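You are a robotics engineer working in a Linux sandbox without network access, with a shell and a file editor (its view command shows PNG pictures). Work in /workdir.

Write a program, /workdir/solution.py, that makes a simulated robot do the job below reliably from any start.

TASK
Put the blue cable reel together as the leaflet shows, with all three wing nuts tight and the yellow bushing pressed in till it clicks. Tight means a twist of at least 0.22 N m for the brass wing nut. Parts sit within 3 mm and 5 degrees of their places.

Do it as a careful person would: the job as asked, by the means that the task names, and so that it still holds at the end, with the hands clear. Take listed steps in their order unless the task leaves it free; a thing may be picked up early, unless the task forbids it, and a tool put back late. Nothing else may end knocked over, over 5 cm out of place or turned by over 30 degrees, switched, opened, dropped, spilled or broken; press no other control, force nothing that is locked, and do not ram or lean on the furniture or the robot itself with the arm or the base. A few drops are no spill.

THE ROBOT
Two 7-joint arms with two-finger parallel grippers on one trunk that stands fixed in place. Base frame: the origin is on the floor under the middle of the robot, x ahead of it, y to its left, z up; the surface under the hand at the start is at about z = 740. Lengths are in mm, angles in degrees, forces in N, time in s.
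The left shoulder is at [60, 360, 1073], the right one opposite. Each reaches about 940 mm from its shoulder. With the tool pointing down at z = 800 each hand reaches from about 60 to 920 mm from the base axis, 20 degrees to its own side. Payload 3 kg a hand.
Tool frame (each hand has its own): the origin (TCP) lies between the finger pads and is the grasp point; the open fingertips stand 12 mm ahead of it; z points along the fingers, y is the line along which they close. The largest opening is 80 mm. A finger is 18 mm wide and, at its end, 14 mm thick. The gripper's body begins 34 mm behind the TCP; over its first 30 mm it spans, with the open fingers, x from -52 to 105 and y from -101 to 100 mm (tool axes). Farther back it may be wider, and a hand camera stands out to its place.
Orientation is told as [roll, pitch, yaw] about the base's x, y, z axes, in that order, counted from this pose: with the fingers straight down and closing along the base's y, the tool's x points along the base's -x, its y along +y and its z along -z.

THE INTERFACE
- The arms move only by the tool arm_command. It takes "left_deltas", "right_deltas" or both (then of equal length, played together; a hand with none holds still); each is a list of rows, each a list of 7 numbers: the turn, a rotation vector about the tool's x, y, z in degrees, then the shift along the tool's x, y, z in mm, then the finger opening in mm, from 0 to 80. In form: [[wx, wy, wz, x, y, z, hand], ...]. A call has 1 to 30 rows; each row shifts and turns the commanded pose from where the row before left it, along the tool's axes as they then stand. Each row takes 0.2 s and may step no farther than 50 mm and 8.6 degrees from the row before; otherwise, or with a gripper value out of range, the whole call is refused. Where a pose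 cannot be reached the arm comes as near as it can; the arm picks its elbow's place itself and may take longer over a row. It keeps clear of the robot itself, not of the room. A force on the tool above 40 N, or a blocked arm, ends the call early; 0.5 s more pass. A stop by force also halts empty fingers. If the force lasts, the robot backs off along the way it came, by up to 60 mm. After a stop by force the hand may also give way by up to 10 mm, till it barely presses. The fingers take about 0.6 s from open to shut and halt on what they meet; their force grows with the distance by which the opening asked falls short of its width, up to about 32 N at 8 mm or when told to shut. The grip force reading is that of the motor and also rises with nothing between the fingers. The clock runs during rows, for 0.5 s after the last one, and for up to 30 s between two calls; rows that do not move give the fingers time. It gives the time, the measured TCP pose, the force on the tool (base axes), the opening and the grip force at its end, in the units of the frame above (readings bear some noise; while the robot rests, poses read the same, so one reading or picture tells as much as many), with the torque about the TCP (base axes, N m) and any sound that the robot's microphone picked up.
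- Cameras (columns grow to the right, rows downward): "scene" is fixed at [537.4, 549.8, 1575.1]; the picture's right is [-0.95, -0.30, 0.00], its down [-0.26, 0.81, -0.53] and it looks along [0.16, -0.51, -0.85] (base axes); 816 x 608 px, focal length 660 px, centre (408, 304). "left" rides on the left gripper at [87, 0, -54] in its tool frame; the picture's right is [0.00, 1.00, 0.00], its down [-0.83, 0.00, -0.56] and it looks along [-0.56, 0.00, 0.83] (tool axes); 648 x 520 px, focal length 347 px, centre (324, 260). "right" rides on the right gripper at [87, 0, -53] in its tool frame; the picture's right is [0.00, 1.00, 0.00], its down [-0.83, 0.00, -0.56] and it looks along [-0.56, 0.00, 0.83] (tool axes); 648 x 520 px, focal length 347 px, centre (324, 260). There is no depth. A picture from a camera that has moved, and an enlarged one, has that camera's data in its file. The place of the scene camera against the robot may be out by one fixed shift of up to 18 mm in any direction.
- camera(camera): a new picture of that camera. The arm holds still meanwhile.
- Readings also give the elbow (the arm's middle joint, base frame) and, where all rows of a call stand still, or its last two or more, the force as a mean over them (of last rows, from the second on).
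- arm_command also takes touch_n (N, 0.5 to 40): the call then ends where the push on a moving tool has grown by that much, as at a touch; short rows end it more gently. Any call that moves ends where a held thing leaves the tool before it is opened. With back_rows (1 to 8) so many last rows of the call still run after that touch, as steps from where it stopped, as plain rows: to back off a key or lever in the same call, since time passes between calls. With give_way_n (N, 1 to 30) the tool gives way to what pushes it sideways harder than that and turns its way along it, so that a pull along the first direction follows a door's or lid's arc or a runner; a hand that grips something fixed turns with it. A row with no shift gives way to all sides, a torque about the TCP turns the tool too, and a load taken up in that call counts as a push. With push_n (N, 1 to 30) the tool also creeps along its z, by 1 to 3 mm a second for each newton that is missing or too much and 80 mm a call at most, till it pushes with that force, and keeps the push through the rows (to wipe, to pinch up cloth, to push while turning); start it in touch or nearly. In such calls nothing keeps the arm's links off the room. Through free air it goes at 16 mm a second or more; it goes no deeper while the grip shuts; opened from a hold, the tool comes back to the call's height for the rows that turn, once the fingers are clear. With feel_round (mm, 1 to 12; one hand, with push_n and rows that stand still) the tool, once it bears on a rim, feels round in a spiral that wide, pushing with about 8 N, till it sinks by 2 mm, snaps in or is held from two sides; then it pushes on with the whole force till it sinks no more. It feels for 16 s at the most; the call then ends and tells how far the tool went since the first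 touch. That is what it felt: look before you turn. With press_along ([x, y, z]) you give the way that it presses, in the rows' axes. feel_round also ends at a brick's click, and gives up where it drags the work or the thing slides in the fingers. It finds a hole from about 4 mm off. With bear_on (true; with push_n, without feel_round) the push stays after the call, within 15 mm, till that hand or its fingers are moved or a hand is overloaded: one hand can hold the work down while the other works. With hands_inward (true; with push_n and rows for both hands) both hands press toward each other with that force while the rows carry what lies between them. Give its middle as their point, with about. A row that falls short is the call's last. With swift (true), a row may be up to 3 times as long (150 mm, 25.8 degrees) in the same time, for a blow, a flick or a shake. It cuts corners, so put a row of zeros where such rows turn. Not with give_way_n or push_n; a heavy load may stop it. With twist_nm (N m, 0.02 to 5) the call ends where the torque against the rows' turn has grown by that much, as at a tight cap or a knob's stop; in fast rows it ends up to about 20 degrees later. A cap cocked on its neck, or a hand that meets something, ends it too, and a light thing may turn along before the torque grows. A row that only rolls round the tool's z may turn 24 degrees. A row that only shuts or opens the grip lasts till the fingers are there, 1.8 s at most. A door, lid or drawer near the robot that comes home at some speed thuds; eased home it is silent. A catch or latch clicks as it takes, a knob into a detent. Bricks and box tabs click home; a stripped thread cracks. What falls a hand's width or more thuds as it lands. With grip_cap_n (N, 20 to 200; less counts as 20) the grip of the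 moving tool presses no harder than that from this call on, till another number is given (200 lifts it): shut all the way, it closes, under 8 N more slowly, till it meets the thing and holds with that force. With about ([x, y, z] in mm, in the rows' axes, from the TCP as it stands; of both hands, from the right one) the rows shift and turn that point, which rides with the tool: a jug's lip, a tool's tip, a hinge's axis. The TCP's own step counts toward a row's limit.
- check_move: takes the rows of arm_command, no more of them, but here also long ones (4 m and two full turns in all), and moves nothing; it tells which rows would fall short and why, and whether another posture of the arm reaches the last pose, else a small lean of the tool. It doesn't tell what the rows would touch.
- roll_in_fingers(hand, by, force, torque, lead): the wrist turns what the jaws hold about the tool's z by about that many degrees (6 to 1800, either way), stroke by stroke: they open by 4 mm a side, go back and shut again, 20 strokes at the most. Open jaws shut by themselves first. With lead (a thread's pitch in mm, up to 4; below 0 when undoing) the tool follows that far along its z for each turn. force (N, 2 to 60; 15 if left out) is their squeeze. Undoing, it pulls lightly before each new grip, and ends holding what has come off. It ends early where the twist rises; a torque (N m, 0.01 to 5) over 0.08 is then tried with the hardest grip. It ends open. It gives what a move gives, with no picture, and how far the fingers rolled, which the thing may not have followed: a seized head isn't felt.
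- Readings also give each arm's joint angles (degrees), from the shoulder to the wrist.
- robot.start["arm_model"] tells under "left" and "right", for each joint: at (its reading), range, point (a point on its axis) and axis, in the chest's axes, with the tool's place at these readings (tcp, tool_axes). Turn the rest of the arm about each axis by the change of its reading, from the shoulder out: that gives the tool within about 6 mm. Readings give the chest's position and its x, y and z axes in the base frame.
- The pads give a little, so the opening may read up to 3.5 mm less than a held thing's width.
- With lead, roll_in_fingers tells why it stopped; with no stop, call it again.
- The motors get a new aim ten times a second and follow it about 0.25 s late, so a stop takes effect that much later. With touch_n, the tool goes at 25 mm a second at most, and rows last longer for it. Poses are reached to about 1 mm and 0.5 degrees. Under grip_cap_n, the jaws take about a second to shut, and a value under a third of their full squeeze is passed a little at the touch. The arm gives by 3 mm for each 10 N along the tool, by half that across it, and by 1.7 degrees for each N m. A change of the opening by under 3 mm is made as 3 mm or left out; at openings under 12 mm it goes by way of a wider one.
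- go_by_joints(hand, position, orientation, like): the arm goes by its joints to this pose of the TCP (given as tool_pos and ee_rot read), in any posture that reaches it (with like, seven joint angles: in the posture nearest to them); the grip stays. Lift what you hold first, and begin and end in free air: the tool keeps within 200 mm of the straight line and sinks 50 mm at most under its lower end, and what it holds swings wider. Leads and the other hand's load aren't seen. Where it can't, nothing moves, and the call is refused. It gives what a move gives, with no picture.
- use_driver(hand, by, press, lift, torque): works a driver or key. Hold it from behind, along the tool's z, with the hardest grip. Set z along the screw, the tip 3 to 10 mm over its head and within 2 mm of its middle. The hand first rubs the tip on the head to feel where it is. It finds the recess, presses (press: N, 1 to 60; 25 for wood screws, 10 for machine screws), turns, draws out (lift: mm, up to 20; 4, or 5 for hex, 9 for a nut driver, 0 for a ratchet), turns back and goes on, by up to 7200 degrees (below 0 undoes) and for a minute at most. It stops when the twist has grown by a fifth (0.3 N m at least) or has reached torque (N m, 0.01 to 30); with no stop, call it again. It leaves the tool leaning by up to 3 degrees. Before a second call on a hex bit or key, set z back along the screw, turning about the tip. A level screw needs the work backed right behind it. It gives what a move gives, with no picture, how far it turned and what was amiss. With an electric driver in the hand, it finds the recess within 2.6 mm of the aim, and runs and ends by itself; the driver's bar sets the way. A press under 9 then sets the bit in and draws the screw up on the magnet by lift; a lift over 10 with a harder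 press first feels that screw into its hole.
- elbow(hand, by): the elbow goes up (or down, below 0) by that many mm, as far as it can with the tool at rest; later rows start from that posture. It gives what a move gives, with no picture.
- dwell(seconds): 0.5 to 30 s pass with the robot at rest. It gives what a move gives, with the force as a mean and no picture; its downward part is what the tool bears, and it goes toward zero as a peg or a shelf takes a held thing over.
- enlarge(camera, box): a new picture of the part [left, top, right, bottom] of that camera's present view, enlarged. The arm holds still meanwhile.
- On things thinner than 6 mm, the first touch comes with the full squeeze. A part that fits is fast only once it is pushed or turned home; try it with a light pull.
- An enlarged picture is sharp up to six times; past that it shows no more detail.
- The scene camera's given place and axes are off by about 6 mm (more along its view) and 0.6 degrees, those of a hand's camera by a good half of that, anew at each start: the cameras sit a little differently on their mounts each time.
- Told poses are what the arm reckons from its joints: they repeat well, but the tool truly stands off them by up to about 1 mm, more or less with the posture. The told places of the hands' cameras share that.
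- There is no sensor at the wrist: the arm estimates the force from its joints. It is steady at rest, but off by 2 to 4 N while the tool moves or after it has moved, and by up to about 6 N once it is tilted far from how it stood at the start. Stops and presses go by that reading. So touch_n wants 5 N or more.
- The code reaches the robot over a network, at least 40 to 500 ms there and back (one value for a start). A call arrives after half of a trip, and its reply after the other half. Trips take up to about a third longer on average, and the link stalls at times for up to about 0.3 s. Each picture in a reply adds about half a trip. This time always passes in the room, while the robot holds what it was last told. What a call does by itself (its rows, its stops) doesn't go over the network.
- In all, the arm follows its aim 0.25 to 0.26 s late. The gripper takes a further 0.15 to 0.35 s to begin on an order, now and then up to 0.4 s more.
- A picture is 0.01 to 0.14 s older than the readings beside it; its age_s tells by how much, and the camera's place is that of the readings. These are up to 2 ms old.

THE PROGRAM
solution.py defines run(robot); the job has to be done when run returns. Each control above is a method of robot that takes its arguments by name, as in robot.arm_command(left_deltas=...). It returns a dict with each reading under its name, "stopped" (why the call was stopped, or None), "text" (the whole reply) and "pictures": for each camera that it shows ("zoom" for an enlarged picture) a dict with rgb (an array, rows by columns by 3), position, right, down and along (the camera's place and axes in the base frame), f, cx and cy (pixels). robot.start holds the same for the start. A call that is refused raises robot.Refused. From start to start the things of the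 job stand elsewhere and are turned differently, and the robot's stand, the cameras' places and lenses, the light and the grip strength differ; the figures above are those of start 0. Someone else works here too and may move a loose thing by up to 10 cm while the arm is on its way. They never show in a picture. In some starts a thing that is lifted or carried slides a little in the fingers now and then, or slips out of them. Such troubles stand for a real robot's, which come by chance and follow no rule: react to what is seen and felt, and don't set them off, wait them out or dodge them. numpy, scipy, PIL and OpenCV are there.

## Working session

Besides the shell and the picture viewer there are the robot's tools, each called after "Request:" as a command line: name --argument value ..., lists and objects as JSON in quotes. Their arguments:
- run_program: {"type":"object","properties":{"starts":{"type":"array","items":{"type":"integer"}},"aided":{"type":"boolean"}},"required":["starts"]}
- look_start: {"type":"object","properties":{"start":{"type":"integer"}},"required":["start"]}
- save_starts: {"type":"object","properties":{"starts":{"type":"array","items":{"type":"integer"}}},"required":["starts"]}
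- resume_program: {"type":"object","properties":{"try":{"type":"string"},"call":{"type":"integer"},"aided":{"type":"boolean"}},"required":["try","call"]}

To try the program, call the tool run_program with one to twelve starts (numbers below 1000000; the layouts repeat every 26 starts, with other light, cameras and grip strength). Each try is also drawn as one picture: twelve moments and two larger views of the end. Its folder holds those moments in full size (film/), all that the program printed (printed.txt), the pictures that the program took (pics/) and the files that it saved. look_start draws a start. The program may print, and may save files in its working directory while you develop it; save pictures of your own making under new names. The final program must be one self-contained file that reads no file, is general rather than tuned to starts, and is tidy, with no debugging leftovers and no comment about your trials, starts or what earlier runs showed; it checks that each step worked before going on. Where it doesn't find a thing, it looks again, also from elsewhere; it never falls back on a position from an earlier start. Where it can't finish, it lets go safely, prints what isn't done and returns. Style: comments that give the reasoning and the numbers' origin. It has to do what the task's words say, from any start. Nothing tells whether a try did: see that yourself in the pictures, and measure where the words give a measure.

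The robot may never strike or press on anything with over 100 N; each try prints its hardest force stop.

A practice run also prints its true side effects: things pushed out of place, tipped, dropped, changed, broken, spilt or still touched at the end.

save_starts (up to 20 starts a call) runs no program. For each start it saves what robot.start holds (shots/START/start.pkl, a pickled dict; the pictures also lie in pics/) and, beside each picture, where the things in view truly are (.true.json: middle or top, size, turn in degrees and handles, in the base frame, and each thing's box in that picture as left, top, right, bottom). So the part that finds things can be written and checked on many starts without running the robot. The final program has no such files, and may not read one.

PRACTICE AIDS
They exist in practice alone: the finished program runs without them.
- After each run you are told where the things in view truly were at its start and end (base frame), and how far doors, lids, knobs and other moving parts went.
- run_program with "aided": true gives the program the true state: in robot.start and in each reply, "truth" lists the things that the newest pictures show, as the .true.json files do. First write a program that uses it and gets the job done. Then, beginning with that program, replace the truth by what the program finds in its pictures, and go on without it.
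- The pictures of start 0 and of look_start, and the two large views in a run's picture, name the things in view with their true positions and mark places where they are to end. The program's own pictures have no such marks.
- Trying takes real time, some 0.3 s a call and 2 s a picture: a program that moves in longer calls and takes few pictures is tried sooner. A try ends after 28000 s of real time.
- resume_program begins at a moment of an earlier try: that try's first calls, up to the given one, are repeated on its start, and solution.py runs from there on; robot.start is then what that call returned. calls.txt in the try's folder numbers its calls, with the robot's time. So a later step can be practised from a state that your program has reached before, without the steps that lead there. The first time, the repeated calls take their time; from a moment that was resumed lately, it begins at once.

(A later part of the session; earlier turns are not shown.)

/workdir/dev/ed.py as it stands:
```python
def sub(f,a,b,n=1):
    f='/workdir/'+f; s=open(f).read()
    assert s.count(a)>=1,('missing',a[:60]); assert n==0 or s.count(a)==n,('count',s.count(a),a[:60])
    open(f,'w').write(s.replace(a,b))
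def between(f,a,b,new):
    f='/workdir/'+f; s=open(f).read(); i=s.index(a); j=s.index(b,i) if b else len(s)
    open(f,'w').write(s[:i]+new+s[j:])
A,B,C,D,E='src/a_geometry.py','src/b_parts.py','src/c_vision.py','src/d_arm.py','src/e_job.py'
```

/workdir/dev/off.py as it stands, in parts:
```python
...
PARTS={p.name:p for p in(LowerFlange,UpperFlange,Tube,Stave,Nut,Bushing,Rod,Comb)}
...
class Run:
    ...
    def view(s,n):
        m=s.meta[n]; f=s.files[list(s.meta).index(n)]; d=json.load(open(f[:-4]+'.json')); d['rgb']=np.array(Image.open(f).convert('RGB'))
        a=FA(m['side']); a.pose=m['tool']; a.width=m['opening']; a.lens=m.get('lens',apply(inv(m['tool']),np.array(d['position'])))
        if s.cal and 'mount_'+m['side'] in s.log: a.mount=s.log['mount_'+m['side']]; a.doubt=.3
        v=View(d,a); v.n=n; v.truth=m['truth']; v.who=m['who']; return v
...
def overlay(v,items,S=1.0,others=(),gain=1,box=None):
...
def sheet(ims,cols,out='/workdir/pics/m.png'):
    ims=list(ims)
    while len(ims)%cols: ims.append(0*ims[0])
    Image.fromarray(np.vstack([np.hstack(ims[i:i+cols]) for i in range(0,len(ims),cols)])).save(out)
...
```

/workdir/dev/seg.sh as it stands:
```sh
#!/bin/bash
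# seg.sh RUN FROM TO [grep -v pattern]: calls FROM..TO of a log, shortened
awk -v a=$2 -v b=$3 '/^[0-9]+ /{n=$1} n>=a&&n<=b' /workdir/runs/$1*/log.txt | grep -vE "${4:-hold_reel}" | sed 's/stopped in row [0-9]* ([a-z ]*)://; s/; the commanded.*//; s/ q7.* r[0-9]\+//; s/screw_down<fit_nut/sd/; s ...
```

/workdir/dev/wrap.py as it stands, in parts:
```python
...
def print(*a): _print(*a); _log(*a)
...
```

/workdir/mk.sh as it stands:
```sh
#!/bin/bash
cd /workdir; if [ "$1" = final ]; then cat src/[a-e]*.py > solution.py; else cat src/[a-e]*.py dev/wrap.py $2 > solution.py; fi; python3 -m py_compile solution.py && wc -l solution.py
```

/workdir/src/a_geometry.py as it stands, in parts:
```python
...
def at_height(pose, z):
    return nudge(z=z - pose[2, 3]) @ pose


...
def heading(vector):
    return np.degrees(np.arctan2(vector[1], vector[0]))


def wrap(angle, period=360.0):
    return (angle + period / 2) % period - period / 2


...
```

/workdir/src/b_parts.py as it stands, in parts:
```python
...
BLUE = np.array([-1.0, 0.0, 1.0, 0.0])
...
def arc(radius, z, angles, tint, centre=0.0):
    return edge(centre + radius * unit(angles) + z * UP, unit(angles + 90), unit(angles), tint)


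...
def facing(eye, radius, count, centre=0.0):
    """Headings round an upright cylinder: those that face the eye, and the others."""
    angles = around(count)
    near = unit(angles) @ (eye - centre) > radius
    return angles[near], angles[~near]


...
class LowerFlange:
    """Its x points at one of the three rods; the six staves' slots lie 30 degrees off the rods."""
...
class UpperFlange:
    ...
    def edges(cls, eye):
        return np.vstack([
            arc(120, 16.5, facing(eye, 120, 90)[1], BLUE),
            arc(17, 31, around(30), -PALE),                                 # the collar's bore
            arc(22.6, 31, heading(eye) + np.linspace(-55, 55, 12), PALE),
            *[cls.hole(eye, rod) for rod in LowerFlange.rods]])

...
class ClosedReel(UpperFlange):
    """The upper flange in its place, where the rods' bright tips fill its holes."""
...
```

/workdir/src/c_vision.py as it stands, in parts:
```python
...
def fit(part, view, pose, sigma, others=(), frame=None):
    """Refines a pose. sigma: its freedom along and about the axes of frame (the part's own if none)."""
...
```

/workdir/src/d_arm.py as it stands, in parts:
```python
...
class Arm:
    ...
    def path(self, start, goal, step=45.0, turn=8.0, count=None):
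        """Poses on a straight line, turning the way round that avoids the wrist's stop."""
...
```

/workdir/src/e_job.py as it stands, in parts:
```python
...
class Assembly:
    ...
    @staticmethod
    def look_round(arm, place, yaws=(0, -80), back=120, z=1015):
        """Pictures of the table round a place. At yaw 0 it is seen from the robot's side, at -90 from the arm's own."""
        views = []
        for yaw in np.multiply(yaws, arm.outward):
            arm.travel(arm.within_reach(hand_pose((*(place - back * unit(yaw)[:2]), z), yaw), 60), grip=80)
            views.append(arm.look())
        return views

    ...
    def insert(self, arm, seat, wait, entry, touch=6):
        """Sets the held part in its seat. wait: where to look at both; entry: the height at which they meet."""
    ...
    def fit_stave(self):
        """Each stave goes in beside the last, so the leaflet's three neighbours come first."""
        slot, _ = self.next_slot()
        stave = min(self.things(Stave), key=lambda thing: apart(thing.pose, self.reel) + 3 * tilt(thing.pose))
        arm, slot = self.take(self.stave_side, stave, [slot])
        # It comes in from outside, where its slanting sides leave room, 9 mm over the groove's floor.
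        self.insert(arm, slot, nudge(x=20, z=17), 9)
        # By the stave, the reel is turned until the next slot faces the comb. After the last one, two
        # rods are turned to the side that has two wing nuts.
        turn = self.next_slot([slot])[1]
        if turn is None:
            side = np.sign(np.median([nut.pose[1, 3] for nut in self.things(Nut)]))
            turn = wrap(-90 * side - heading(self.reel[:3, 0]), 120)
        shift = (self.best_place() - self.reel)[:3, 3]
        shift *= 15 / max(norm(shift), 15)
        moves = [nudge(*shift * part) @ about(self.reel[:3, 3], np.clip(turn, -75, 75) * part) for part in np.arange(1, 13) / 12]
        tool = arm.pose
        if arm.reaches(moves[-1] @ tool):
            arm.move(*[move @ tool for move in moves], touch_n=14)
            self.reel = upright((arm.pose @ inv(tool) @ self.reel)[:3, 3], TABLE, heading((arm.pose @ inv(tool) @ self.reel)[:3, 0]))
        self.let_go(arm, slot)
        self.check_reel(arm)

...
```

```bash
cd /workdir && dev/sum.sh 044; tail -22 runs/044_start8/log.txt | cut -c1-170 | sed 's/ f \[.*q7//'
```

```text
#### /workdir/runs/044_start11/log.txt
458 r press<fit_bushing [714.9   7.4 890.2] y61.2 l0.3 m-0.08 w 22.7 g 2.1 q7 -26 t918 r1600 heard: snap
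l:ube:0:0 l:ave:0:0 l:ave:0:0 l:ave:138:9 l:ave:0:0 l:ave:0:0 l:ave:0:0 r:nge:0:0 r:nut:0:0 l:nut:0:0 l:nut:0:0 r:ing:0:0 
41:calibrate_cameras 61:tube 83:stave 105:stave 127:stave 149:stave 171:stave 193:stave 217:upper_flange 285:nut 355:nut 424:nut 459:bushing 
twists 275:0.11/w2.5 280:0.35/w2.5 345:0.19/w2.5 350:0.52/w2.8 414:0.12/w2.5 419:0.38/w2.5
min shares {'is_seated<check_reel stave': 0.85, 'see_reel<bring lower flange': 0.86, 'see_reel<bring upper flange': 0.67} lowers 13
#### /workdir/runs/044_start12/log.txt
!! ASTRAY fit_stave the stave goes astray [783.4 187.2 771.5] y37.6 t0.3 line ['fit_stave', 'insert', 'bring', 'carry', 'go', 'move']
    FOUND stave [788.5 225.6 754.7] y-67.8 t89.9 z2 0.00 xup 0.99 ERR [ 0.1  0.8 -1.1] y-88.8 truetilt 90
193 l drag_free<stand_free [744.2 209.9 929. ] y-59.9 l0.4 m0.08 w 14.3 g 0.1 q7 -44 t360 r471 
194 l drag_free<stand_free [743.6 207.8 784.4] y-59.9 l0.2 m0.03 w 14.3 g 0.1 q7 -44 t361 r472 
195 l drag_free<stand_free [744.  208.5 771.3] y-59.8 l0.1 m-0.07 w 14.3 g 0.2 q7 -44 t363 r474 stopped in row 7 (left hand): touch
196 l drag_free<stand_free [719.4 183.6 771.3] y-59.8 l0.1 m-0.14 w 14.1 g 0.0 q7 -41 t365 r476 
197 l drag_free<stand_free [719.4 184.6 927.9] y-59.8 l0.1 m-0.09 w 14.3 g 0.2 q7 -42 t367 r477 
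    FOUND stave [676.  170.6 754.5] y-76.4 t90.0 z2 0.00 xup 0.99 ERR [ 0.1  1.2 -0.3] y-90.4 truetilt 90
207 l drag_free<stand_free [722.3 182.  930.7] y-60.0 l0.2 m0.01 w 13.7 g 0.2 q7 -43 t395 r504 
208 l drag_free<stand_free [721.7 181.7 783. ] y-60.1 l0.1 m-0.23 w 13.7 g 0.0 q7 -42 t396 r505 
209 l drag_free<stand_free [723.  181.9 771.1] y-60.1 l0.2 m0.08 w 13.7 g 0.1 q7 -42 t398 r507 stopped in row 7 (left hand): touch
210 l drag_free<stand_free [613.9 182.4 767.4] y-60.1 l0.3 m0.10 w 13.4 g 0.0 q7 -38 t403 r512 
211 l drag_free<stand_free [612.4 182.6 926.7] y-60.0 l0.1 m-0.14 w 13.7 g 0.1 q7 -40 t404 r513 
    FOUND stave [586.8 172.8 750.8] y-82.6 t90.0 z2 0.00 xup 1.00 ERR [ 0.3  0.4 -1.1] y-94.6 truetilt 90
    FOUND stave [606.2 464.3 740. ] y-29.8 t0.0 z2 1.00 xup 0.00 ERR [-0.2  0.3  0.5] y0.2 truetilt 0
261 check reaches<fit_stave left hand would fall short: row 1 (row 1: the arm is stretched; short by 5.0 mm and 3.0 degrees; no clear posture reaches the last
!! ASTRAY fit_nut the wing nut goes astray [670.8 202.  740. ] y77.6 t0.0 line ['fit_nut', 'take', 'stand_free', 'grip']
    FOUND wing nut [575.  194.6 740. ] y-101.0 t0.0 z2 1.00 xup -0.00 ERR [-0.   0.6  0.5] y-1.0 truetilt 0
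!! ASTRAY fit_nut the wing nut goes astray [681.2 215.8 756.9] y80.6 t0.3 line ['fit_nut', 'start_nut', 'bring', 'carry', 'go', 'move']
    FOUND wing nut [635.9 253.  740. ] y-85.7 t0.0 z2 1.00 xup 0.00 ERR [-0.1  1.   0.5] y-0.7 truetilt 0
    FOUND wing nut [586.7 241.6 740. ] y-149.8 t0.0 z2 1.00 xup -0.00 ERR [0.7 0.6 0.5] y0.2 truetilt 0
    FOUND bushing [ 635.4 -255.5  740. ] y-143.4 t0.0 z2 1.00 xup -0.00 ERR [-0.6  0.5  0. ] y0.0 truetilt 0
611 r press<fit_bushing [718.1   1.2 889.3] y85.9 l0.3 m0.23 w 22.7 g 1.3 q7 -56 t1193 r1801 heard: snap
Stopped: lost sight of the reel. Not fitted: nothing.
l:ube:0:0 l:ave:0:0 l:ave:0:0 l:ave:0:0 l:ave:0:0 l:ave:0:0 l:ave:0:0 l:ave:180:20 l:ave:0:0 r:nge:0:0 r:nut:0:0 l:nut:0:0 r:nut:0:0 l:nut:0:0 l:nut:65:0 l:nut:0:0 r:ing:75:0 r:ing:0:0 
40:calibrate_cameras 60:tube 82:stave 104:stave 126:stave 148:stave 170:stave 180:astray 191:recover 266:stave 290:upper_flange 358:nut 367:astray 378:recover 447:nut 460:astray 471:recover 561:nut 612:bushing 
twists 348:0.27/w2.3 353:0.54/w2.5 437:0.15/w2.3 442:0.62/w2.5 551:0.03/w2.3 556:0.59/w2.7
min shares {'is_seated<check_reel stave': 0.79, 'see_reel<bring lower flange': 0.8, 'see_reel<bring upper flange': 0.45} lowers 12
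#### /workdir/runs/044_start8/log.txt
454 r press<fit_bushing [709.9  19.4 889.4] y87.7 l0.1 m0.12 w 22.9 g 1.8 q7 -52 t828 r1479 heard: snap
Stopped: lost sight of the reel. Not fitted: nothing.
l:ube:0:0 l:ave:0:0 l:ave:0:0 l:ave:30:0 l:ave:0:0 l:ave:0:0 l:ave:0:0 r:nge:0:0 r:nut:0:0 l:nut:0:0 l:nut:0:0 r:ing:0:0 
41:calibrate_cameras 61:tube 83:stave 105:stave 127:stave 149:stave 171:stave 193:stave 216:upper_flange 285:nut 358:nut 427:nut 455:bushing 
twists 275:0.13/w2.6 344:0.12/w2.6 349:0.28/w2.6 353:0.53/w3.5 417:0.03/w2.6 422:0.31/w2.6
min shares {'is_seated<check_reel stave': 0.68, 'see_reel<bring lower flange': 0.78, 'see_reel<bring upper flange': 0.65} lowers 12
#### /workdir/runs/044_start9/log.txt
476 r press<fit_bushing [714.2  -0.7 888.9] y61.9 l0.2 m-0.06 w 22.0 g 0.1 q7 -27 t874 r1478 heard: snap
l:ube:0:0 l:ave:0:0 l:ave:0:0 l:ave:0:0 l:ave:0:0 l:ave:78:8 l:ave:0:0 r:nge:0:0 r:nut:0:0 l:nut:0:0 l:nut:0:0 r:ing:0:0 
41:calibrate_cameras 61:tube 83:stave 105:stave 127:stave 149:stave 171:stave 193:stave 216:upper_flange 284:nut 353:nut 422:nut 477:bushing 
twists 274:0.12/w2.3 279:0.47/w2.7 343:0.09/w2.3 348:0.34/w2.3 412:0.04/w2.3 417:0.48/w2.7
min shares {'is_seated<check_reel stave': 0.78, 'see_reel<bring lower flange': 0.71, 'see_reel<bring upper flange': 0.66} lowers 16
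447 r fit_bushing<g [709.9  19.5 900.1] y87.7 l0.4 -52 t820 r1460 
448 r fit_bushing<g [709.9  19.6 900.5] y87.7 l0.1 -52 t821 r1461 
449 r fit_bushing<g [709.7  19.8 890.5] y87.7 l0.1 -52 t823 r1464 stopped in row 8 (right hand): touch; the commanded pose now li
450 r press<fit_bushing [709.7  19.9 890.4] y87.7 l0.0 -52 t824 r1467 
451 r press<fit_bushing [709.6  19.9 890.3] y87.7 l0.1 -52 t825 r1470 
452 r press<fit_bushing [709.8  20.  890.3] y87.7 l0.0 -52 t826 r1473 
453 r press<fit_bushing [709.8  20.  890.1] y87.7 l0.2 -52 t827 r1476 
454 r press<fit_bushing [709.9  19.4 889.4] y87.7 l0.1 -52 t828 r1479 heard: snap
455 r fit_bushing<g [709.3  19.6 929.7] y87.7 l0.1 -52 t829 r1480 
== STATE 455 fit_bushing
456 r look_at_reel<assemble [669.4  18.7 975.2] y-0.1 l0.2 31 t832 r1482 
    fit locate<see_reel upper flange [457] 0.58 [710.2  18.4 835.4] y28.8 t0.0 ERR [ 0.2 -0.6 -0.1] y0.8 truetilt 0 
    fit locate<see_reel upper flange [457] 0.51 [709.9  17.9 835.8] y28.2 t0.0 ERR [-0.1 -1.1  0.3] y0.2 truetilt 0 
    fit locate<look_at_reel upper flange [457] 0.62 [710.3  18.8 835.1] y28.9 t0.0 ERR [ 0.3 -0.2 -0.4] y0.9 truetilt 0 
458 r look_at_reel<assemble [670.2  18.9 999.2] y0.0 l0.2 31 t834 r1484 
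    fit locate<see_reel upper flange [459] 0.48 [709.5  17.9 835.9] y28.7 t0.0 ERR [-0.5 -1.1  0.4] y0.7 truetilt 0 
    fit locate<look_at_reel upper flange [459] 0.45 [709.8  18.4 835.5] y29.4 t0.0 ERR [-0.2 -0.6  0. ] y1.4 truetilt 0 
460 r look_at_reel<assemble [ 669.8   17.5 1025.3] y0.0 l0.1 31 t837 r1487 
    fit locate<see_reel upper flange [461] 0.55 [709.8  18.2 835.7] y27.7 t0.0 ERR [-0.2 -0.8  0.2] y-0.3 truetilt 0 
Stopped: lost sight of the reel. Not fitted: nothing.
462 l park<withdraw [ 479.8  400.1 1000.7] y-0.1 l0.1 -3 t839 r1490 
463 r park<withdraw [ 480.5 -400.7 1000. ] y0.0 l0.1 0 t842 r1491 
```

```bash
cd /workdir && cat dev/off.py; grep -h "see_reel upper flange\|see_reel<bring upper" runs/04[1-4]*/log.txt | awk '{print $2, $6}' | sort | awk '{k=$1; a[k]=a[k]" "$2} END{for(k in a) print k, a[k]}' | cut -c1-1500
```

```text
import sys,json,glob,pickle,time,os
from PIL import Image
exec(''.join(open(f).read() for f in sorted(glob.glob('/workdir/src/[a-e]*.py'))))
if os.path.exists('/workdir/pics/m.png'): os.remove('/workdir/pics/m.png')
np.set_printoptions(precision=2,suppress=True,linewidth=200)
PARTS={p.name:p for p in(LowerFlange,UpperFlange,Tube,Stave,Nut,Bushing,Rod,Comb)}
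NAMES={LowerFlange:'lower reel flange',UpperFlange:'upper reel flange',Tube:'axle tube',Stave:'barrel stave',Nut:'brass wing nut',Bushing:'axle bushing'}
class FA:
    def __init__(s,side): s.mount=np.eye(4); s.side=side; s.doubt=4
class Run:
    def __init__(s,n,cal=True,start=''):
        s.dir=glob.glob('/workdir/runs/%03d_start%s'%(n,start or '*'))[0]; s.log=pickle.load(open(glob.glob(s.dir+'/**/log.pkl',recursive=True)[0],'rb')); s.meta={m['n']:m for m in s.log['views']}; s.cal=cal; s.files=sorted((f for f in glob.glob(s.dir+'/pics/*.png') if not os.path.basename(f).startswith('000') and 'scene' not in f),key=lambda f:int(os.path.basename(f).split('_')[0])); s.fits=s.log['fits']; s.files=s.files[len(s.files)-len(s.meta):]
    def view(s,n):
        m=s.meta[n]; f=s.files[list(s.meta).index(n)]; d=json.load(open(f[:-4]+'.json')); d['rgb']=np.array(Image.open(f).convert('RGB'))
        a=FA(m['side']); a.pose=m['tool']; a.width=m['opening']; a.lens=m.get('lens',apply(inv(m['tool']),np.array(d['position'])))
        if s.cal and 'mount_'+m['side'] in s.log: a.mount=s.log['mount_'+m['side']]; a.doubt=.3
        v=View(d,a); v.n=n; v.truth=m['truth']; v.who=m['who']; return v
def truepose(part,t):
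    T=upright(t['centre'],t['foot_top_z'][0],t['yaw']+(90 if part is Stave else 0))
    return T@nudge(x=3.9) if part is Stave else T
def overlay(v,items,S=1.0,others=(),gain=1,box=None):
    im=cv2.resize(np.clip(v.rgb[...,:3]*gain,0,255).astype(np.uint8),None,fx=S,fy=S,interpolation=cv2.INTER_CUBIC)
    for j,(part,pose) in enumerate(items):
        E=v.visible_edges(part,pose,others)
        if not len(E): continue
        T=inv(v.pose)@pose; at=v.project(T,E)[0]; m,n,s=v.match(T,E,2); ok=(norm(m-at,axis=1)<1.2)&(s>2*FAINT)
        for q,o in zip((at+.5)*S-.5,ok): cv2.circle(im,(int(q[0]*16),int(q[1]*16)),16,(0,255,0) if o else (255,0,0),-1,cv2.LINE_AA,4)
    if box: im=im[int(box[1]*S):int(box[3]*S),int(box[0]*S):int(box[2]*S)].copy()
    cv2.putText(im,str(v.n),(4,14),0,0.5,(255,0,255),1)
    return im
def sheet(ims,cols,out='/workdir/pics/m.png'):
    ims=list(ims)
    while len(ims)%cols: ims.append(0*ims[0])
    Image.fromarray(np.vstack([np.hstack(ims[i:i+cols]) for i in range(0,len(ims),cols)])).save(out)
def desc(T): return 'xyz %s yaw %.1f tilt %.1f'%(T[:3,3],heading(T[:3,0]),tilt(T))
locate<see_reel  0.32 0.48 0.49 0.50 0.51 0.53 0.53 0.55 0.55 0.58 0.60 0.62 0.63 0.64 0.65 0.70 0.71 0.72 0.72 0.72 0.73 0.74 0.74 0.76 0.76 0.76 0.77 0.77 0.78 0.79 0.79 0.79 0.81 0.83 0.83 0.83 0.84 0.84 0.84 0.85 0.85 0.85 0.85 0.85 0.86 0.86 0.87 0.88 0.88 0.88 0.89 0.89 0.89 0.89 0.89 0.89 0.89 0.90 0.91 0.91 0.91 0.91 0.91 0.93 0.94 0.97 0.97 0.99
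see_reel<bring  0.45 0.51 0.60 0.61 0.61 0.61 0.62 0.63 0.64 0.64 0.65 0.66 0.66 0.67 0.68 0.69 0.71 0.72 0.72 0.72 0.73 0.73 0.74 0.74 0.74 0.75 0.75 0.75 0.75 0.76 0.76 0.76 0.76 0.77 0.79 0.79 0.79 0.79 0.79 0.79 0.80 0.82 0.82 0.83 0.87 0.87 0.93 0.94 0.98
```

```bash
cd /workdir && cat > dev/t11.py <<'E'
exec(open('/workdir/dev/off.py').read())
ims=[]
for n,st,pick in ((44,'8',(-3,)),(44,'12',None)):
    R=Run(n,start=st)
    fs=[f for f in R.fits if f['part']=='upper flange' and 'see_reel' in f['who']]
    print([(f['views'][0],round(f['share'],2),f['who'][:14]) for f in fs])
    sel=[f for f in fs if f['views'][0]==457][:1] if pick else sorted(fs,key=lambda f:f['share'])[:3]
    for f in sel:
        v=R.view(f['views'][0]); others=[(PARTS[p],q) for p,q in f['others']]
        ims.append(overlay(v,[(ClosedReel,f['T'])],1.0,others,1.5))
sheet(ims,2)
E
python3 dev/t11.py
```

```text
[(216, np.float64(0.81), 'locate<see_ree'), (218, np.float64(0.83), 'locate<see_ree'), (231, np.float64(0.79), 'see_reel<bring'), (288, np.float64(0.72), 'locate<see_ree'), (301, np.float64(0.68), 'see_reel<bring'), (361, np.float64(0.79), 'locate<see_ree'), (374, np.float64(0.65), 'see_reel<bring'), (430, np.float64(0.73), 'locate<see_ree'), (442, np.float64(0.94), 'see_reel<bring'), (457, np.float64(0.58), 'locate<see_ree'), (457, np.float64(0.51), 'locate<see_ree'), (459, np.float64(0.48), 'locate<see_ree'), (461, np.float64(0.55), 'locate<see_ree')]
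[(290, np.float64(0.91), 'locate<see_ree'), (292, np.float64(0.85), 'locate<see_ree'), (305, np.float64(0.8), 'see_reel<bring'), (361, np.float64(0.76), 'locate<see_ree'), (378, np.float64(0.87), 'locate<see_ree'), (381, np.float64(0.72), 'locate<see_ree'), (394, np.float64(0.45), 'see_reel<bring'), (450, np.float64(0.89), 'locate<see_ree'), (471, np.float64(0.88), 'locate<see_ree'), (473, np.float64(0.9), 'locate<see_ree'), (508, np.float64(0.79), 'see_reel<bring'), (564, np.float64(0.74), 'locate<see_ree'), (599, np.float64(0.66), 'see_reel<bring'), (614, np.float64(0.49), 'locate<see_ree'), (616, np.float64(0.32), 'locate<see_ree'), (618, np.float64(0.53), 'locate<see_ree')]
```

View /workdir/pics/m.png

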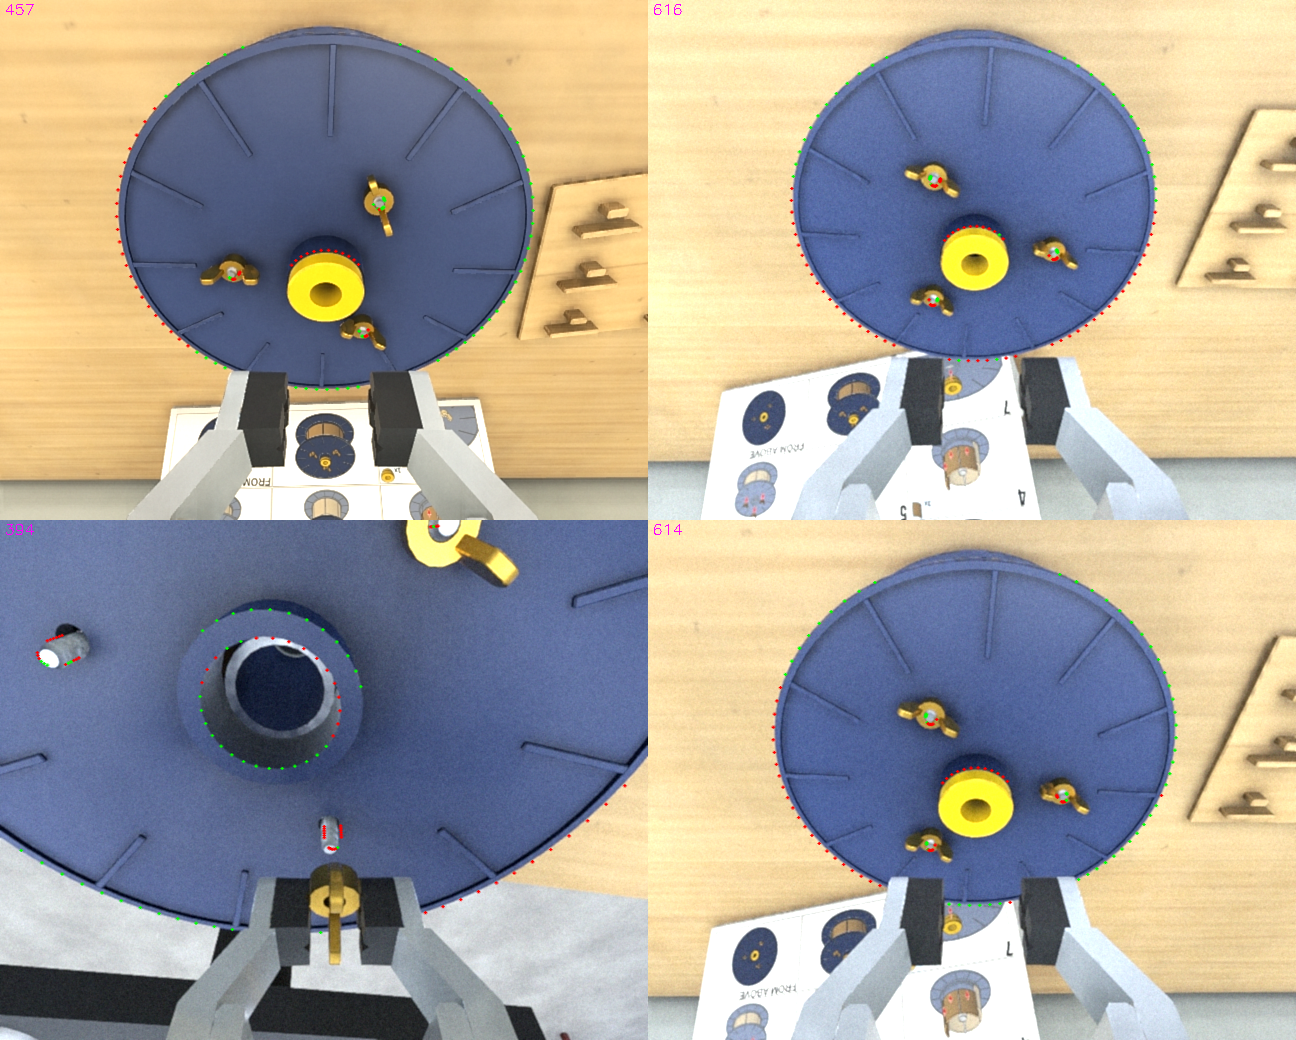

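```bash
cd /workdir && cat > dev/t12.py <<'E'
exec(open('/workdir/dev/off.py').read())
data=[]
for n,st in ((44,'8'),(44,'12'),(44,'9'),(44,'11'),(43,'6'),(43,'10'),(42,'4'),(42,'5')):
    R=Run(n,start=st); seen=set()
    for f in R.fits:
        if f['part']=='upper flange' and f['views'][0] not in seen and 'held' not in f['who']:
            seen.add(f['views'][0]); v=R.view(f['views'][0])
            if 'survey' in v.who or 'look_round' in v.who: continue
            data.append((v,f['T'],[(PARTS[p],q) for p,q in f['others']],f['who'],f['share']))
print(len(data))
import pickle
def mk(r,z):
    class P(ClosedReel):
        @classmethod
        def edges(cls,eye): return np.vstack([arc(r,z,facing(eye,120,90)[1],BLUE),ClosedReel.edges(eye)[len(facing(eye,120,90)[1]):]])
    return P
for r,z in ((120,16.5),(119.5,16.5),(119,16.5),(118.5,16.5),(119,17.5),(118.5,17.5),(120,15),(119.5,15),(120,14),(120,13)):
    P=mk(r,z); out={}
    for v,T,others,who,sh in data:
        if 'grip' in who: continue
        T=at_height(T,836)
        T2,s=fit(P,v,T,(5,5,.3,.03,.03,10),others)
        out.setdefault('close' if 'bring' in who else 'far',[]).append(s)
    print(r,z,{k:np.round([min(a),np.percentile(a,10),np.mean(a)],2).tolist() for k,a in out.items()})
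E
time python3 dev/t12.py
```

```text
101
120 16.5 {'far': [0.36, 0.56, 0.78], 'close': [0.47, 0.7, 0.77]}
119.5 16.5 {'far': [0.76, 0.78, 0.87], 'close': [0.59, 0.71, 0.79]}
119 16.5 {'far': [0.75, 0.78, 0.85], 'close': [0.55, 0.65, 0.78]}
118.5 16.5 {'far': [0.58, 0.69, 0.79], 'close': [0.48, 0.6, 0.74]}
119 17.5 {'far': [0.68, 0.72, 0.81], 'close': [0.5, 0.61, 0.72]}
118.5 17.5 {'far': [0.69, 0.72, 0.8], 'close': [0.47, 0.62, 0.74]}
120 15 {'far': [0.7, 0.74, 0.84], 'close': [0.37, 0.45, 0.57]}
119.5 15 {'far': [0.69, 0.72, 0.82], 'close': [0.32, 0.34, 0.51]}
120 14 {'far': [0.63, 0.68, 0.79], 'close': [0.48, 0.6, 0.72]}
120 13 {'far': [0.5, 0.6, 0.77], 'close': [0.48, 0.61, 0.73]}
real	0m13.348s
user	0m12.771s
sys	0m0.341s
```

```bash
cd /workdir && sed -i 's/arc(120, 16.5, facing(eye, 120, 90)\[1\], BLUE),/arc(119.4, 16.5, facing(eye, 120, 90)[1], BLUE),/' src/b_parts.py && cat > dev/t13.py <<'E'
exec(open('/workdir/dev/off.py').read())
data=[]
for n,st in ((44,'8'),(44,'12'),(44,'9'),(44,'11'),(43,'6'),(43,'10')):
    R=Run(n,start=st); seen=set()
    for f in R.fits:
        if f['part']=='lower flange' and f['views'][0] not in seen and 'see_reel' in f['who'] and f['views'][0]>40:
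            seen.add(f['views'][0]); v=R.view(f['views'][0])
            data.append((v,f['T'],[(PARTS[p],q) for p,q in f['others']],f['who'],f['share']))
print(len(data))
def mk(r,z):
    class P(LowerFlange):
        @classmethod
        def edges(cls,eye): 
            a=arc(r,z,facing(eye,120,72)[1],BLUE); return np.vstack([a,LowerFlange.edges(eye)[len(a):]])
    return P
for r,z in ((120,8.2),(119.5,8.2),(120.5,8.2),(119.5,9),(120,7.4)):
    P=mk(r,z); out={}
    for v,T,others,who,sh in data:
        T2,s=fit(P,v,at_height(T,740),(5,5,.3,.03,.03,10),others)
        out.setdefault('close' if 'bring' in who else 'far',[]).append(s)
    print(r,z,{k:np.round([min(a),np.percentile(a,10),np.mean(a)],2).tolist() for k,a in out.items()})
E
python3 dev/t13.py; W=200 dev/seg.sh 044_start12 190 266 'fit |^ *all' | grep -vE "look_round" | head -60
```

```text
97
120 8.2 {'far': [0.82, 0.85, 0.89], 'close': [0.68, 0.8, 0.88]}
119.5 8.2 {'far': [0.82, 0.84, 0.89], 'close': [0.72, 0.79, 0.87]}
120.5 8.2 {'far': [0.83, 0.84, 0.89], 'close': [0.68, 0.73, 0.8]}
119.5 9 {'far': [0.81, 0.83, 0.89], 'close': [0.71, 0.82, 0.89]}
120 7.4 {'far': [0.83, 0.85, 0.89], 'close': [0.68, 0.76, 0.83]}
190 l look_at_reel<recover [676.6 -0.7 974.9] y0.2 l0.1 m-0.14 w 79.6 g 0.0 
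== STATE 191 recover
193 l drag_free<stand_free [744.2 209.9 929. ] y-59.9 l0.4 m0.08 w 14.3 g 0.1 
194 l drag_free<stand_free [743.6 207.8 784.4] y-59.9 l0.2 m0.03 w 14.3 g 0.1 
195 l drag_free<stand_free [744. 208.5 771.3] y-59.8 l0.1 m-0.07 w 14.3 g 0.2 touch
196 l drag_free<stand_free [719.4 183.6 771.3] y-59.8 l0.1 m-0.14 w 14.1 g 0.0 
197 l drag_free<stand_free [719.4 184.6 927.9] y-59.8 l0.1 m-0.09 w 14.3 g 0.2 
 FOUND stave [676. 170.6 754.5] y-76.4 t90.0 z2 0.00 xup 0.99 ERR [ 0.1 1.2 -0.3] y-90.4 truetilt 90
207 l drag_free<stand_free [722.3 182. 930.7] y-60.0 l0.2 m0.01 w 13.7 g 0.2 
208 l drag_free<stand_free [721.7 181.7 783. ] y-60.1 l0.1 m-0.23 w 13.7 g 0.0 
209 l drag_free<stand_free [723. 181.9 771.1] y-60.1 l0.2 m0.08 w 13.7 g 0.1 touch
210 l drag_free<stand_free [613.9 182.4 767.4] y-60.1 l0.3 m0.10 w 13.4 g 0.0 
211 l drag_free<stand_free [612.4 182.6 926.7] y-60.0 l0.1 m-0.14 w 13.7 g 0.1 
 FOUND stave [586.8 172.8 750.8] y-82.6 t90.0 z2 0.00 xup 1.00 ERR [ 0.3 0.4 -1.1] y-94.6 truetilt 90
 HOLD left stave cost 180 w70 lean 20 -> 70 [606. 465. 837.5] y-30.0 t0.0
223 l grip<stand_free [616.6 178.3 930.1] y11.4 l20.2 m0.01 w 80.0 g 0.1 
224 l grip<stand_free [615.9 179.2 791.4] y11.8 l20.1 m0.13 w 80.0 g 0.0 
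226 l grip<stand_free [622.1 179.3 780.8] y11.9 l20.0 m0.16 w 80.0 g 0.0 
227 l grip<stand_free [631. 181.6 756.8] y11.8 l20.0 m0.17 w 80.0 g 0.1 
228 l grip<stand_free [631. 181.5 756.9] y11.8 l20.1 m0.14 w 69.7 g 43.8 
229 l grip<stand_free [631.2 181.3 762.3] y11.8 l20.0 m0.05 w 69.7 g 42.7 
230 l carry<set_down [611.5 462.7 804.3] y-30.0 l69.9 m-0.33 w 69.7 g 43.5 
231 l set_down<stand_free [610.7 461.6 806.3] y-30.5 l69.9 m-0.29 w 69.7 g 43.1 
232 l set_down<stand_free [610.8 461.6 790.1] y-30.4 l69.9 m-0.13 w 69.7 g 43.2 touch
233 l set_down<stand_free [610.8 461.6 790.1] y-30.4 l69.9 m-0.13 w 79.8 g 0.0 
234 l set_down<stand_free [631.1 450.1 798.4] y-30.4 l69.8 m-0.41 w 79.8 g 0.0 
 FOUND stave [606.2 464.3 740. ] y-29.8 t0.0 z2 1.00 xup 0.00 ERR [-0.2 0.3 0.5] y0.2 truetilt 0
 HOLD left stave cost 0 w7 lean 0 -> 0 [754.5 60.1 748. ] y57.9 t0.0
247 l grip<take [606.1 464. 930.5] y-119.7 l0.2 m-0.09 w 29.8 g 0.1 
248 l grip<take [605.9 464.7 865.8] y-119.8 l0.2 m0.00 w 29.8 g 0.1 
250 l grip<take [606.4 464.4 853.7] y-119.4 l0.2 m0.09 w 29.8 g 0.0 
251 l grip<take [606.1 464.6 831.5] y-119.4 l0.2 m0.02 w 29.8 g 0.0 
252 l grip<take [606.1 464.5 831.6] y-119.4 l0.2 m0.02 w 7.3 g 43.3 
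253 l grip<take [606.9 463.6 837.5] y-119.4 l0.2 m-0.02 w 7.3 g 43.1 
255 l carry<bring [764.4 77.6 856.3] y-32.4 l0.2 m0.03 w 7.3 g 42.7 
256 l bring<insert [764.8 77. 857.1] y-32.4 l0.2 m-0.02 w 7.3 g 42.5 
258 l lower<insert [754.8 59.7 856.3] y-31.9 l0.3 m0.06 w 7.3 g 43.0 
259 l lower<insert [755. 59.8 852. ] y-31.9 l0.3 m0.04 w 7.3 g 42.9 
260 l lower<insert [755.2 59.9 839.6] y-31.9 l0.3 m0.08 w 7.3 g 43.1 touch
261 check reaches<fit_stave left hand would fall short: row 1 (row 1: the arm is stretched; short by 5.0 mm and 3.0 degrees; no clear posture reaches the last
262 l let_go<fit_stave [755.2 59.8 839.6] y-31.9 l0.3 m0.06 w 19.3 g 0.1 
263 l let_go<fit_stave [754.6 60.2 861.6] y-31.9 l0.3 m0.00 w 19.3 g 0.0 
264 l look_at_reel<check_reel [754.2 60.2 929.8] y-31.8 l0.1 m-0.05 w 19.3 g 0.2 
265 l look_at_reel<check_reel [677.2 0.5 975.6] y0.0 l0.5 m-0.12 w 19.3 g 0.0 
== STATE 266 fit_stave
```

```bash
cd /workdir && cat > /tmp/e.py <<'E'
import sys; sys.path.insert(0,'/workdir/dev')
from ed import *
sub(E,'''        # By the stave, the reel is turned until the next slot faces the comb. After the last one, two
        # rods are turned to the side that has two wing nuts.
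''','''        # By the stave, the reel is turned until the next slot faces the comb. After the last one, two
        # rods are turned to the side that has two wing nuts, by choice the way that draws the hand in.
''')
sub(E,'''            turn = wrap(-90 * side - heading(self.reel[:3, 0]), 120)
''','''            turn = wrap(-90 * side - heading(self.reel[:3, 0]) - 20 * self.stave_side, 120) + 20 * self.stave_side
''')
E
python3 /tmp/e.py && ./mk.sh
```

```text
1929 solution.py
```

Request:
run_program --starts '[29,31,32,34,36,38]' --aided true

```text
start 29: the program ran to its end; ended at 1069 s after 492 calls; force stops 0; side effects: none; picture: runs/045_start29/film.png
truly, at the start (base frame, mm): lower reel flange middle [710.0, 9.0, 801.0], turned -108.0 degrees; barrel stave middle [732.0, 370.0, 795.0], turned -107.0 degrees; barrel stave middle [793.0, 352.0, 795.0], turned -107.0 degrees; barrel stave middle [853.0, 333.0, 795.0], turned -107.0 degrees; barrel stave middle [702.0, 271.0, 795.0], turned -107.0 degrees; barrel stave middle [762.0, 252.0, 795.0], turned -107.0 degrees; barrel stave middle [823.0, 234.0, 795.0], turned -107.0 degrees; axle tube middle [601.0, 231.0, 785.0], turned -94.0 degrees; upper reel flange middle [812.0, -316.0, 755.0], turned -83.0 degrees; axle bushing middle [576.0, -190.0, 751.0], turned -76.0 degrees; brass wing nut middle [567.0, 290.0, 749.0], turned -72.0 degrees; brass wing nut middle [593.0, 365.0, 749.0], turned -80.0 degrees; brass wing nut middle [609.0, -319.0, 749.0], turned -129.0 degrees; stave comb middle [779.0, 302.0, 752.0], turned -107.0 degrees
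truly, at the end (base frame, mm): lower reel flange middle [690.0, 16.0, 801.0], turned -96.0 degrees; barrel stave middle [662.0, 76.0, 795.0], turned 26.0 degrees; barrel stave middle [652.0, -39.0, 795.0], turned 145.0 degrees; barrel stave middle [719.0, -46.0, 795.0], turned -154.0 degrees; barrel stave middle [729.0, 71.0, 795.0], turned -34.0 degrees; axle tube middle [690.0, 15.0, 802.0], turned -99.0 degrees; upper reel flange middle [692.0, 15.0, 851.0], turned -96.0 degrees; axle bushing middle [692.0, 15.0, 866.0], turned -51.0 degrees; brass wing nut middle [740.0, 38.0, 860.0], turned -105.0 degrees; brass wing nut middle [646.0, 47.0, 860.0], turned -104.0 degrees; brass wing nut middle [685.0, -38.0, 860.0], turned -115.0 degrees; stave comb middle [779.0, 302.0, 752.0], turned -107.0 degrees
The reel is together.

start 31: the program ran to its end; ended at 1888 s after 917 calls; force stops 0; side effects: none; picture: runs/045_start31/film.png
truly, at the start (base frame, mm): lower reel flange middle [729.0, 15.0, 801.0], turned -104.0 degrees; barrel stave middle [788.0, 400.0, 795.0], turned -124.0 degrees; barrel stave middle [840.0, 365.0, 795.0], turned -124.0 degrees; barrel stave middle [893.0, 329.0, 795.0], turned -124.0 degrees; barrel stave middle [730.0, 314.0, 795.0], turned -124.0 degrees; barrel stave middle [782.0, 278.0, 795.0], turned -124.0 degrees; barrel stave middle [834.0, 243.0, 795.0], turned -124.0 degrees; axle tube middle [597.0, 211.0, 785.0], turned -109.0 degrees; upper reel flange middle [798.0, -290.0, 755.0], turned -91.0 degrees; axle bushing middle [608.0, -175.0, 751.0], turned -80.0 degrees; brass wing nut middle [570.0, 382.0, 749.0], turned -122.0 degrees; brass wing nut middle [573.0, -303.0, 749.0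], turned -96.0 degrees
truly, at the end (base frame, mm): lower reel flange middle [681.0, -3.0, 801.0], turned -94.0 degrees; barrel stave middle [651.0, 58.0, 795.0], turned -153.0 degrees; barrel stave middle [643.0, -59.0, 795.0], turned 146.0 degrees; barrel stave middle [710.0, -64.0, 795.0], turned -154.0 degrees; barrel stave middle [719.0, 53.0, 795.0], turned -34.0 degrees; axle tube middle [681.0, -3.0, 802.0], turned -114.0 degrees; upper reel flange middle [682.0, -3.0, 851.0], turned -95.0 degrees; brass wing nut middle [729.0, 20.0, 860.0], turned -102.0 degrees; brass wing nut middle [636.0, 28.0, 860.0], turned -115.0 degrees; brass wing nut middle [677.0, -57.0, 860.0], turned -100.0 degrees; stave comb middle [817.0, 319.0, 752.0], turned -125.0 degrees
astray 226 fit_stave the stave goes astray
DROP 270 carry<bring [738.9  83.7 858.4]
astray 270 fit_stave the stave goes astray
astray 286 fit_stave the stave goes astray
stuck 432 fit_stave no way to grip the stave
stuck 550 fit_stave no way to grip the stave
The reel is together.

start 32: the program ran to its end; ended at 1003 s after 449 calls; force stops 0; side effects: none; picture: runs/045_start32/film.png
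truly, at the start (base frame, mm): lower reel flange middle [752.0, 43.0, 801.0], turned -90.0 degrees; barrel stave middle [724.0, 334.0, 795.0], turned -82.0 degrees; barrel stave middle [786.0, 344.0, 795.0], turned -82.0 degrees; barrel stave middle [848.0, 353.0, 795.0], turned -82.0 degrees; barrel stave middle [739.0, 232.0, 795.0], turned -82.0 degrees; barrel stave middle [801.0, 241.0, 795.0], turned -82.0 degrees; barrel stave middle [864.0, 250.0, 795.0], turned -82.0 degrees; axle tube middle [581.0, 97.0, 785.0], turned -104.0 degrees; upper reel flange middle [803.0, -218.0, 755.0], turned -91.0 degrees; axle bushing middle [617.0, -121.0, 751.0], turned -118.0 degrees; brass wing nut middle [660.0, 294.0, 749.0], turned -96.0 degrees; brass wing nut middle [626.0, 392.0, 749.0], turned -68.0 degrees; brass wing nut middle [587.0, -227.0, 749.0], turned -60.0 degrees; stave comb middle [795.0, 293.0, 752.0], turned -82.0 degrees
truly, at the end (base frame, mm): lower reel flange middle [680.0, 54.0, 801.0], turned -97.0 degrees; barrel stave middle [641.0, -1.0, 795.0], turned 144.0 degrees; barrel stave middle [614.0, 61.0, 795.0], turned 85.0 degrees; barrel stave middle [708.0, -8.0, 795.0], turned -156.0 degrees; axle tube middle [680.0, 54.0, 802.0], turned -111.0 degrees; upper reel flange middle [681.0, 54.0, 851.0], turned -97.0 degrees; axle bushing middle [681.0, 54.0, 866.0], turned -95.0 degrees; brass wing nut middle [730.0, 76.0, 860.0], turned -104.0 degrees; brass wing nut middle [637.0, 87.0, 860.0], turned -102.0 degrees; brass wing nut middle [674.0, 1.0, 860.0], turned -14.0 degrees; stave comb middle [795.0, 293.0, 752.0], turned -82.0 degrees
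The reel is together.

start 34: the program ran to its end; ended at 916 s after 490 calls; force stops 0; side effects: none; picture: runs/045_start34/film.png
truly, at the start (base frame, mm): lower reel flange middle [728.0, 27.0, 801.0], turned -81.0 degrees; barrel stave middle [710.0, 368.0, 795.0], turned -81.0 degrees; barrel stave middle [772.0, 377.0, 795.0], turned -81.0 degrees; barrel stave middle [835.0, 387.0, 795.0], turned -81.0 degrees; barrel stave middle [726.0, 265.0, 795.0], turned -81.0 degrees; barrel stave middle [788.0, 275.0, 795.0], turned -81.0 degrees; barrel stave middle [850.0, 284.0, 795.0], turned -81.0 degrees; axle tube middle [626.0, 206.0, 785.0], turned -92.0 degrees; upper reel flange middle [801.0, -281.0, 755.0], turned -80.0 degrees; axle bushing middle [622.0, -195.0, 751.0], turned -105.0 degrees; brass wing nut middle [634.0, 291.0, 749.0], turned -109.0 degrees; brass wing nut middle [632.0, 371.0, 749.0], turned -77.0 degrees; brass wing nut middle [615.0, -267.0, 749.0], turned -59.0 degrees
truly, at the end (base frame, mm): lower reel flange middle [699.0, 18.0, 801.0], turned -94.0 degrees; barrel stave middle [661.0, -38.0, 795.0], turned 146.0 degrees; barrel stave middle [632.0, 23.0, 795.0], turned 86.0 degrees; barrel stave middle [670.0, 79.0, 795.0], turned 26.0 degrees; barrel stave middle [728.0, -43.0, 795.0], turned -154.0 degrees; upper reel flange middle [700.0, 17.0, 851.0], turned -95.0 degrees; axle bushing middle [700.0, 17.0, 866.0], turned -80.0 degrees; brass wing nut middle [748.0, 41.0, 860.0], turned -108.0 degrees; brass wing nut middle [654.0, 49.0, 860.0], turned -115.0 degrees; brass wing nut middle [695.0, -36.0, 860.0], turned -117.0 degrees; stave comb middle [784.0, 326.0, 752.0], turned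 -81.0 degrees
The reel is together.

start 36: the program ran to its end; ended at 805 s after 444 calls; force stops 0; side effects: none; picture: runs/045_start36/film.png
truly, at the start (base frame, mm): lower reel flange middle [709.0, -21.0, 801.0], turned -89.0 degrees; barrel stave middle [722.0, 312.0, 795.0], turned -92.0 degrees; barrel stave middle [785.0, 311.0, 795.0], turned -92.0 degrees; barrel stave middle [848.0, 309.0, 795.0], turned -92.0 degrees; barrel stave middle [719.0, 208.0, 795.0], turned -92.0 degrees; barrel stave middle [782.0, 207.0, 795.0], turned -92.0 degrees; barrel stave middle [845.0, 205.0, 795.0], turned -92.0 degrees; axle tube middle [619.0, 164.0, 785.0], turned -96.0 degrees; upper reel flange middle [789.0, -318.0, 755.0], turned -93.0 degrees; axle bushing middle [603.0, -197.0, 751.0], turned -90.0 degrees; brass wing nut middle [593.0, 293.0, 749.0], turned -86.0 degrees; brass wing nut middle [654.0, 297.0, 749.0], turned -62.0 degrees; brass wing nut middle [581.0, -272.0, 749.0], turned -91.0 degrees; stave comb middle [785.0, 259.0, 752.0], turned -92.0 degrees
truly, at the end (base frame, mm): lower reel flange middle [703.0, -18.0, 801.0], turned -94.0 degrees; barrel stave middle [666.0, -74.0, 795.0], turned 147.0 degrees; barrel stave middle [635.0, -14.0, 795.0], turned 88.0 degrees; barrel stave middle [672.0, 42.0, 795.0], turned 28.0 degrees; barrel stave middle [733.0, -78.0, 795.0], turned -153.0 degrees; axle tube middle [703.0, -18.0, 802.0], turned -129.0 degrees; upper reel flange middle [703.0, -17.0, 851.0], turned -94.0 degrees; axle bushing middle [703.0, -17.0, 866.0], turned -64.0 degrees; brass wing nut middle [751.0, 6.0, 860.0], turned -115.0 degrees; brass wing nut middle [658.0, 12.0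, 860.0], turned -115.0 degrees; brass wing nut middle [699.0, -72.0, 860.0], turned -114.0 degrees; stave comb middle [789.0, 259.0, 752.0], turned -92.0 degrees
The reel is together.

start 38: the program ran to its end; ended at 1061 s after 495 calls; force stops 0; side effects: none; picture: runs/045_start38/film.png
truly, at the start (base frame, mm): lower reel flange middle [730.0, 21.0, 801.0], turned -103.0 degrees; barrel stave middle [686.0, 389.0, 795.0], turned -91.0 degrees; barrel stave middle [749.0, 388.0, 795.0], turned -91.0 degrees; barrel stave middle [812.0, 387.0, 795.0], turned -91.0 degrees; barrel stave middle [684.0, 285.0, 795.0], turned -91.0 degrees; barrel stave middle [747.0, 284.0, 795.0], turned -91.0 degrees; barrel stave middle [810.0, 283.0, 795.0], turned -91.0 degrees; axle tube middle [596.0, 228.0, 785.0], turned -102.0 degrees; upper reel flange middle [762.0, -345.0, 755.0], turned -91.0 degrees; axle bushing middle [707.0, -168.0, 751.0], turned -87.0 degrees; brass wing nut middle [668.0, 198.0, 749.0], turned -98.0 degrees; brass wing nut middle [568.0, 309.0, 749.0], turned -99.0 degrees; brass wing nut middle [573.0, -266.0, 749.0], turned -74.0 degrees
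truly, at the end (base frame, mm): lower reel flange middle [718.0, -1.0, 801.0], turned -97.0 degrees; barrel stave middle [678.0, -55.0, 795.0], turned 144.0 degrees; barrel stave middle [785.0, -8.0, 795.0], turned -96.0 degrees; barrel stave middle [744.0, -62.0, 795.0], turned -156.0 degrees; axle tube middle [718.0, -2.0, 802.0], turned -109.0 degrees; upper reel flange middle [718.0, 0.0, 851.0], turned -97.0 degrees; axle bushing middle [718.0, 0.0, 866.0], turned -76.0 degrees; brass wing nut middle [767.0, 20.0, 860.0], turned -91.0 degrees; brass wing nut middle [674.0, 31.0, 860.0], turned -93.0 degrees; brass wing nut middle [711.0, -55.0, 860.0], turned -6.0 degrees; stave comb middle [749.0, 336.0, 752.0], turned -91.0 degrees
The reel is together.
```

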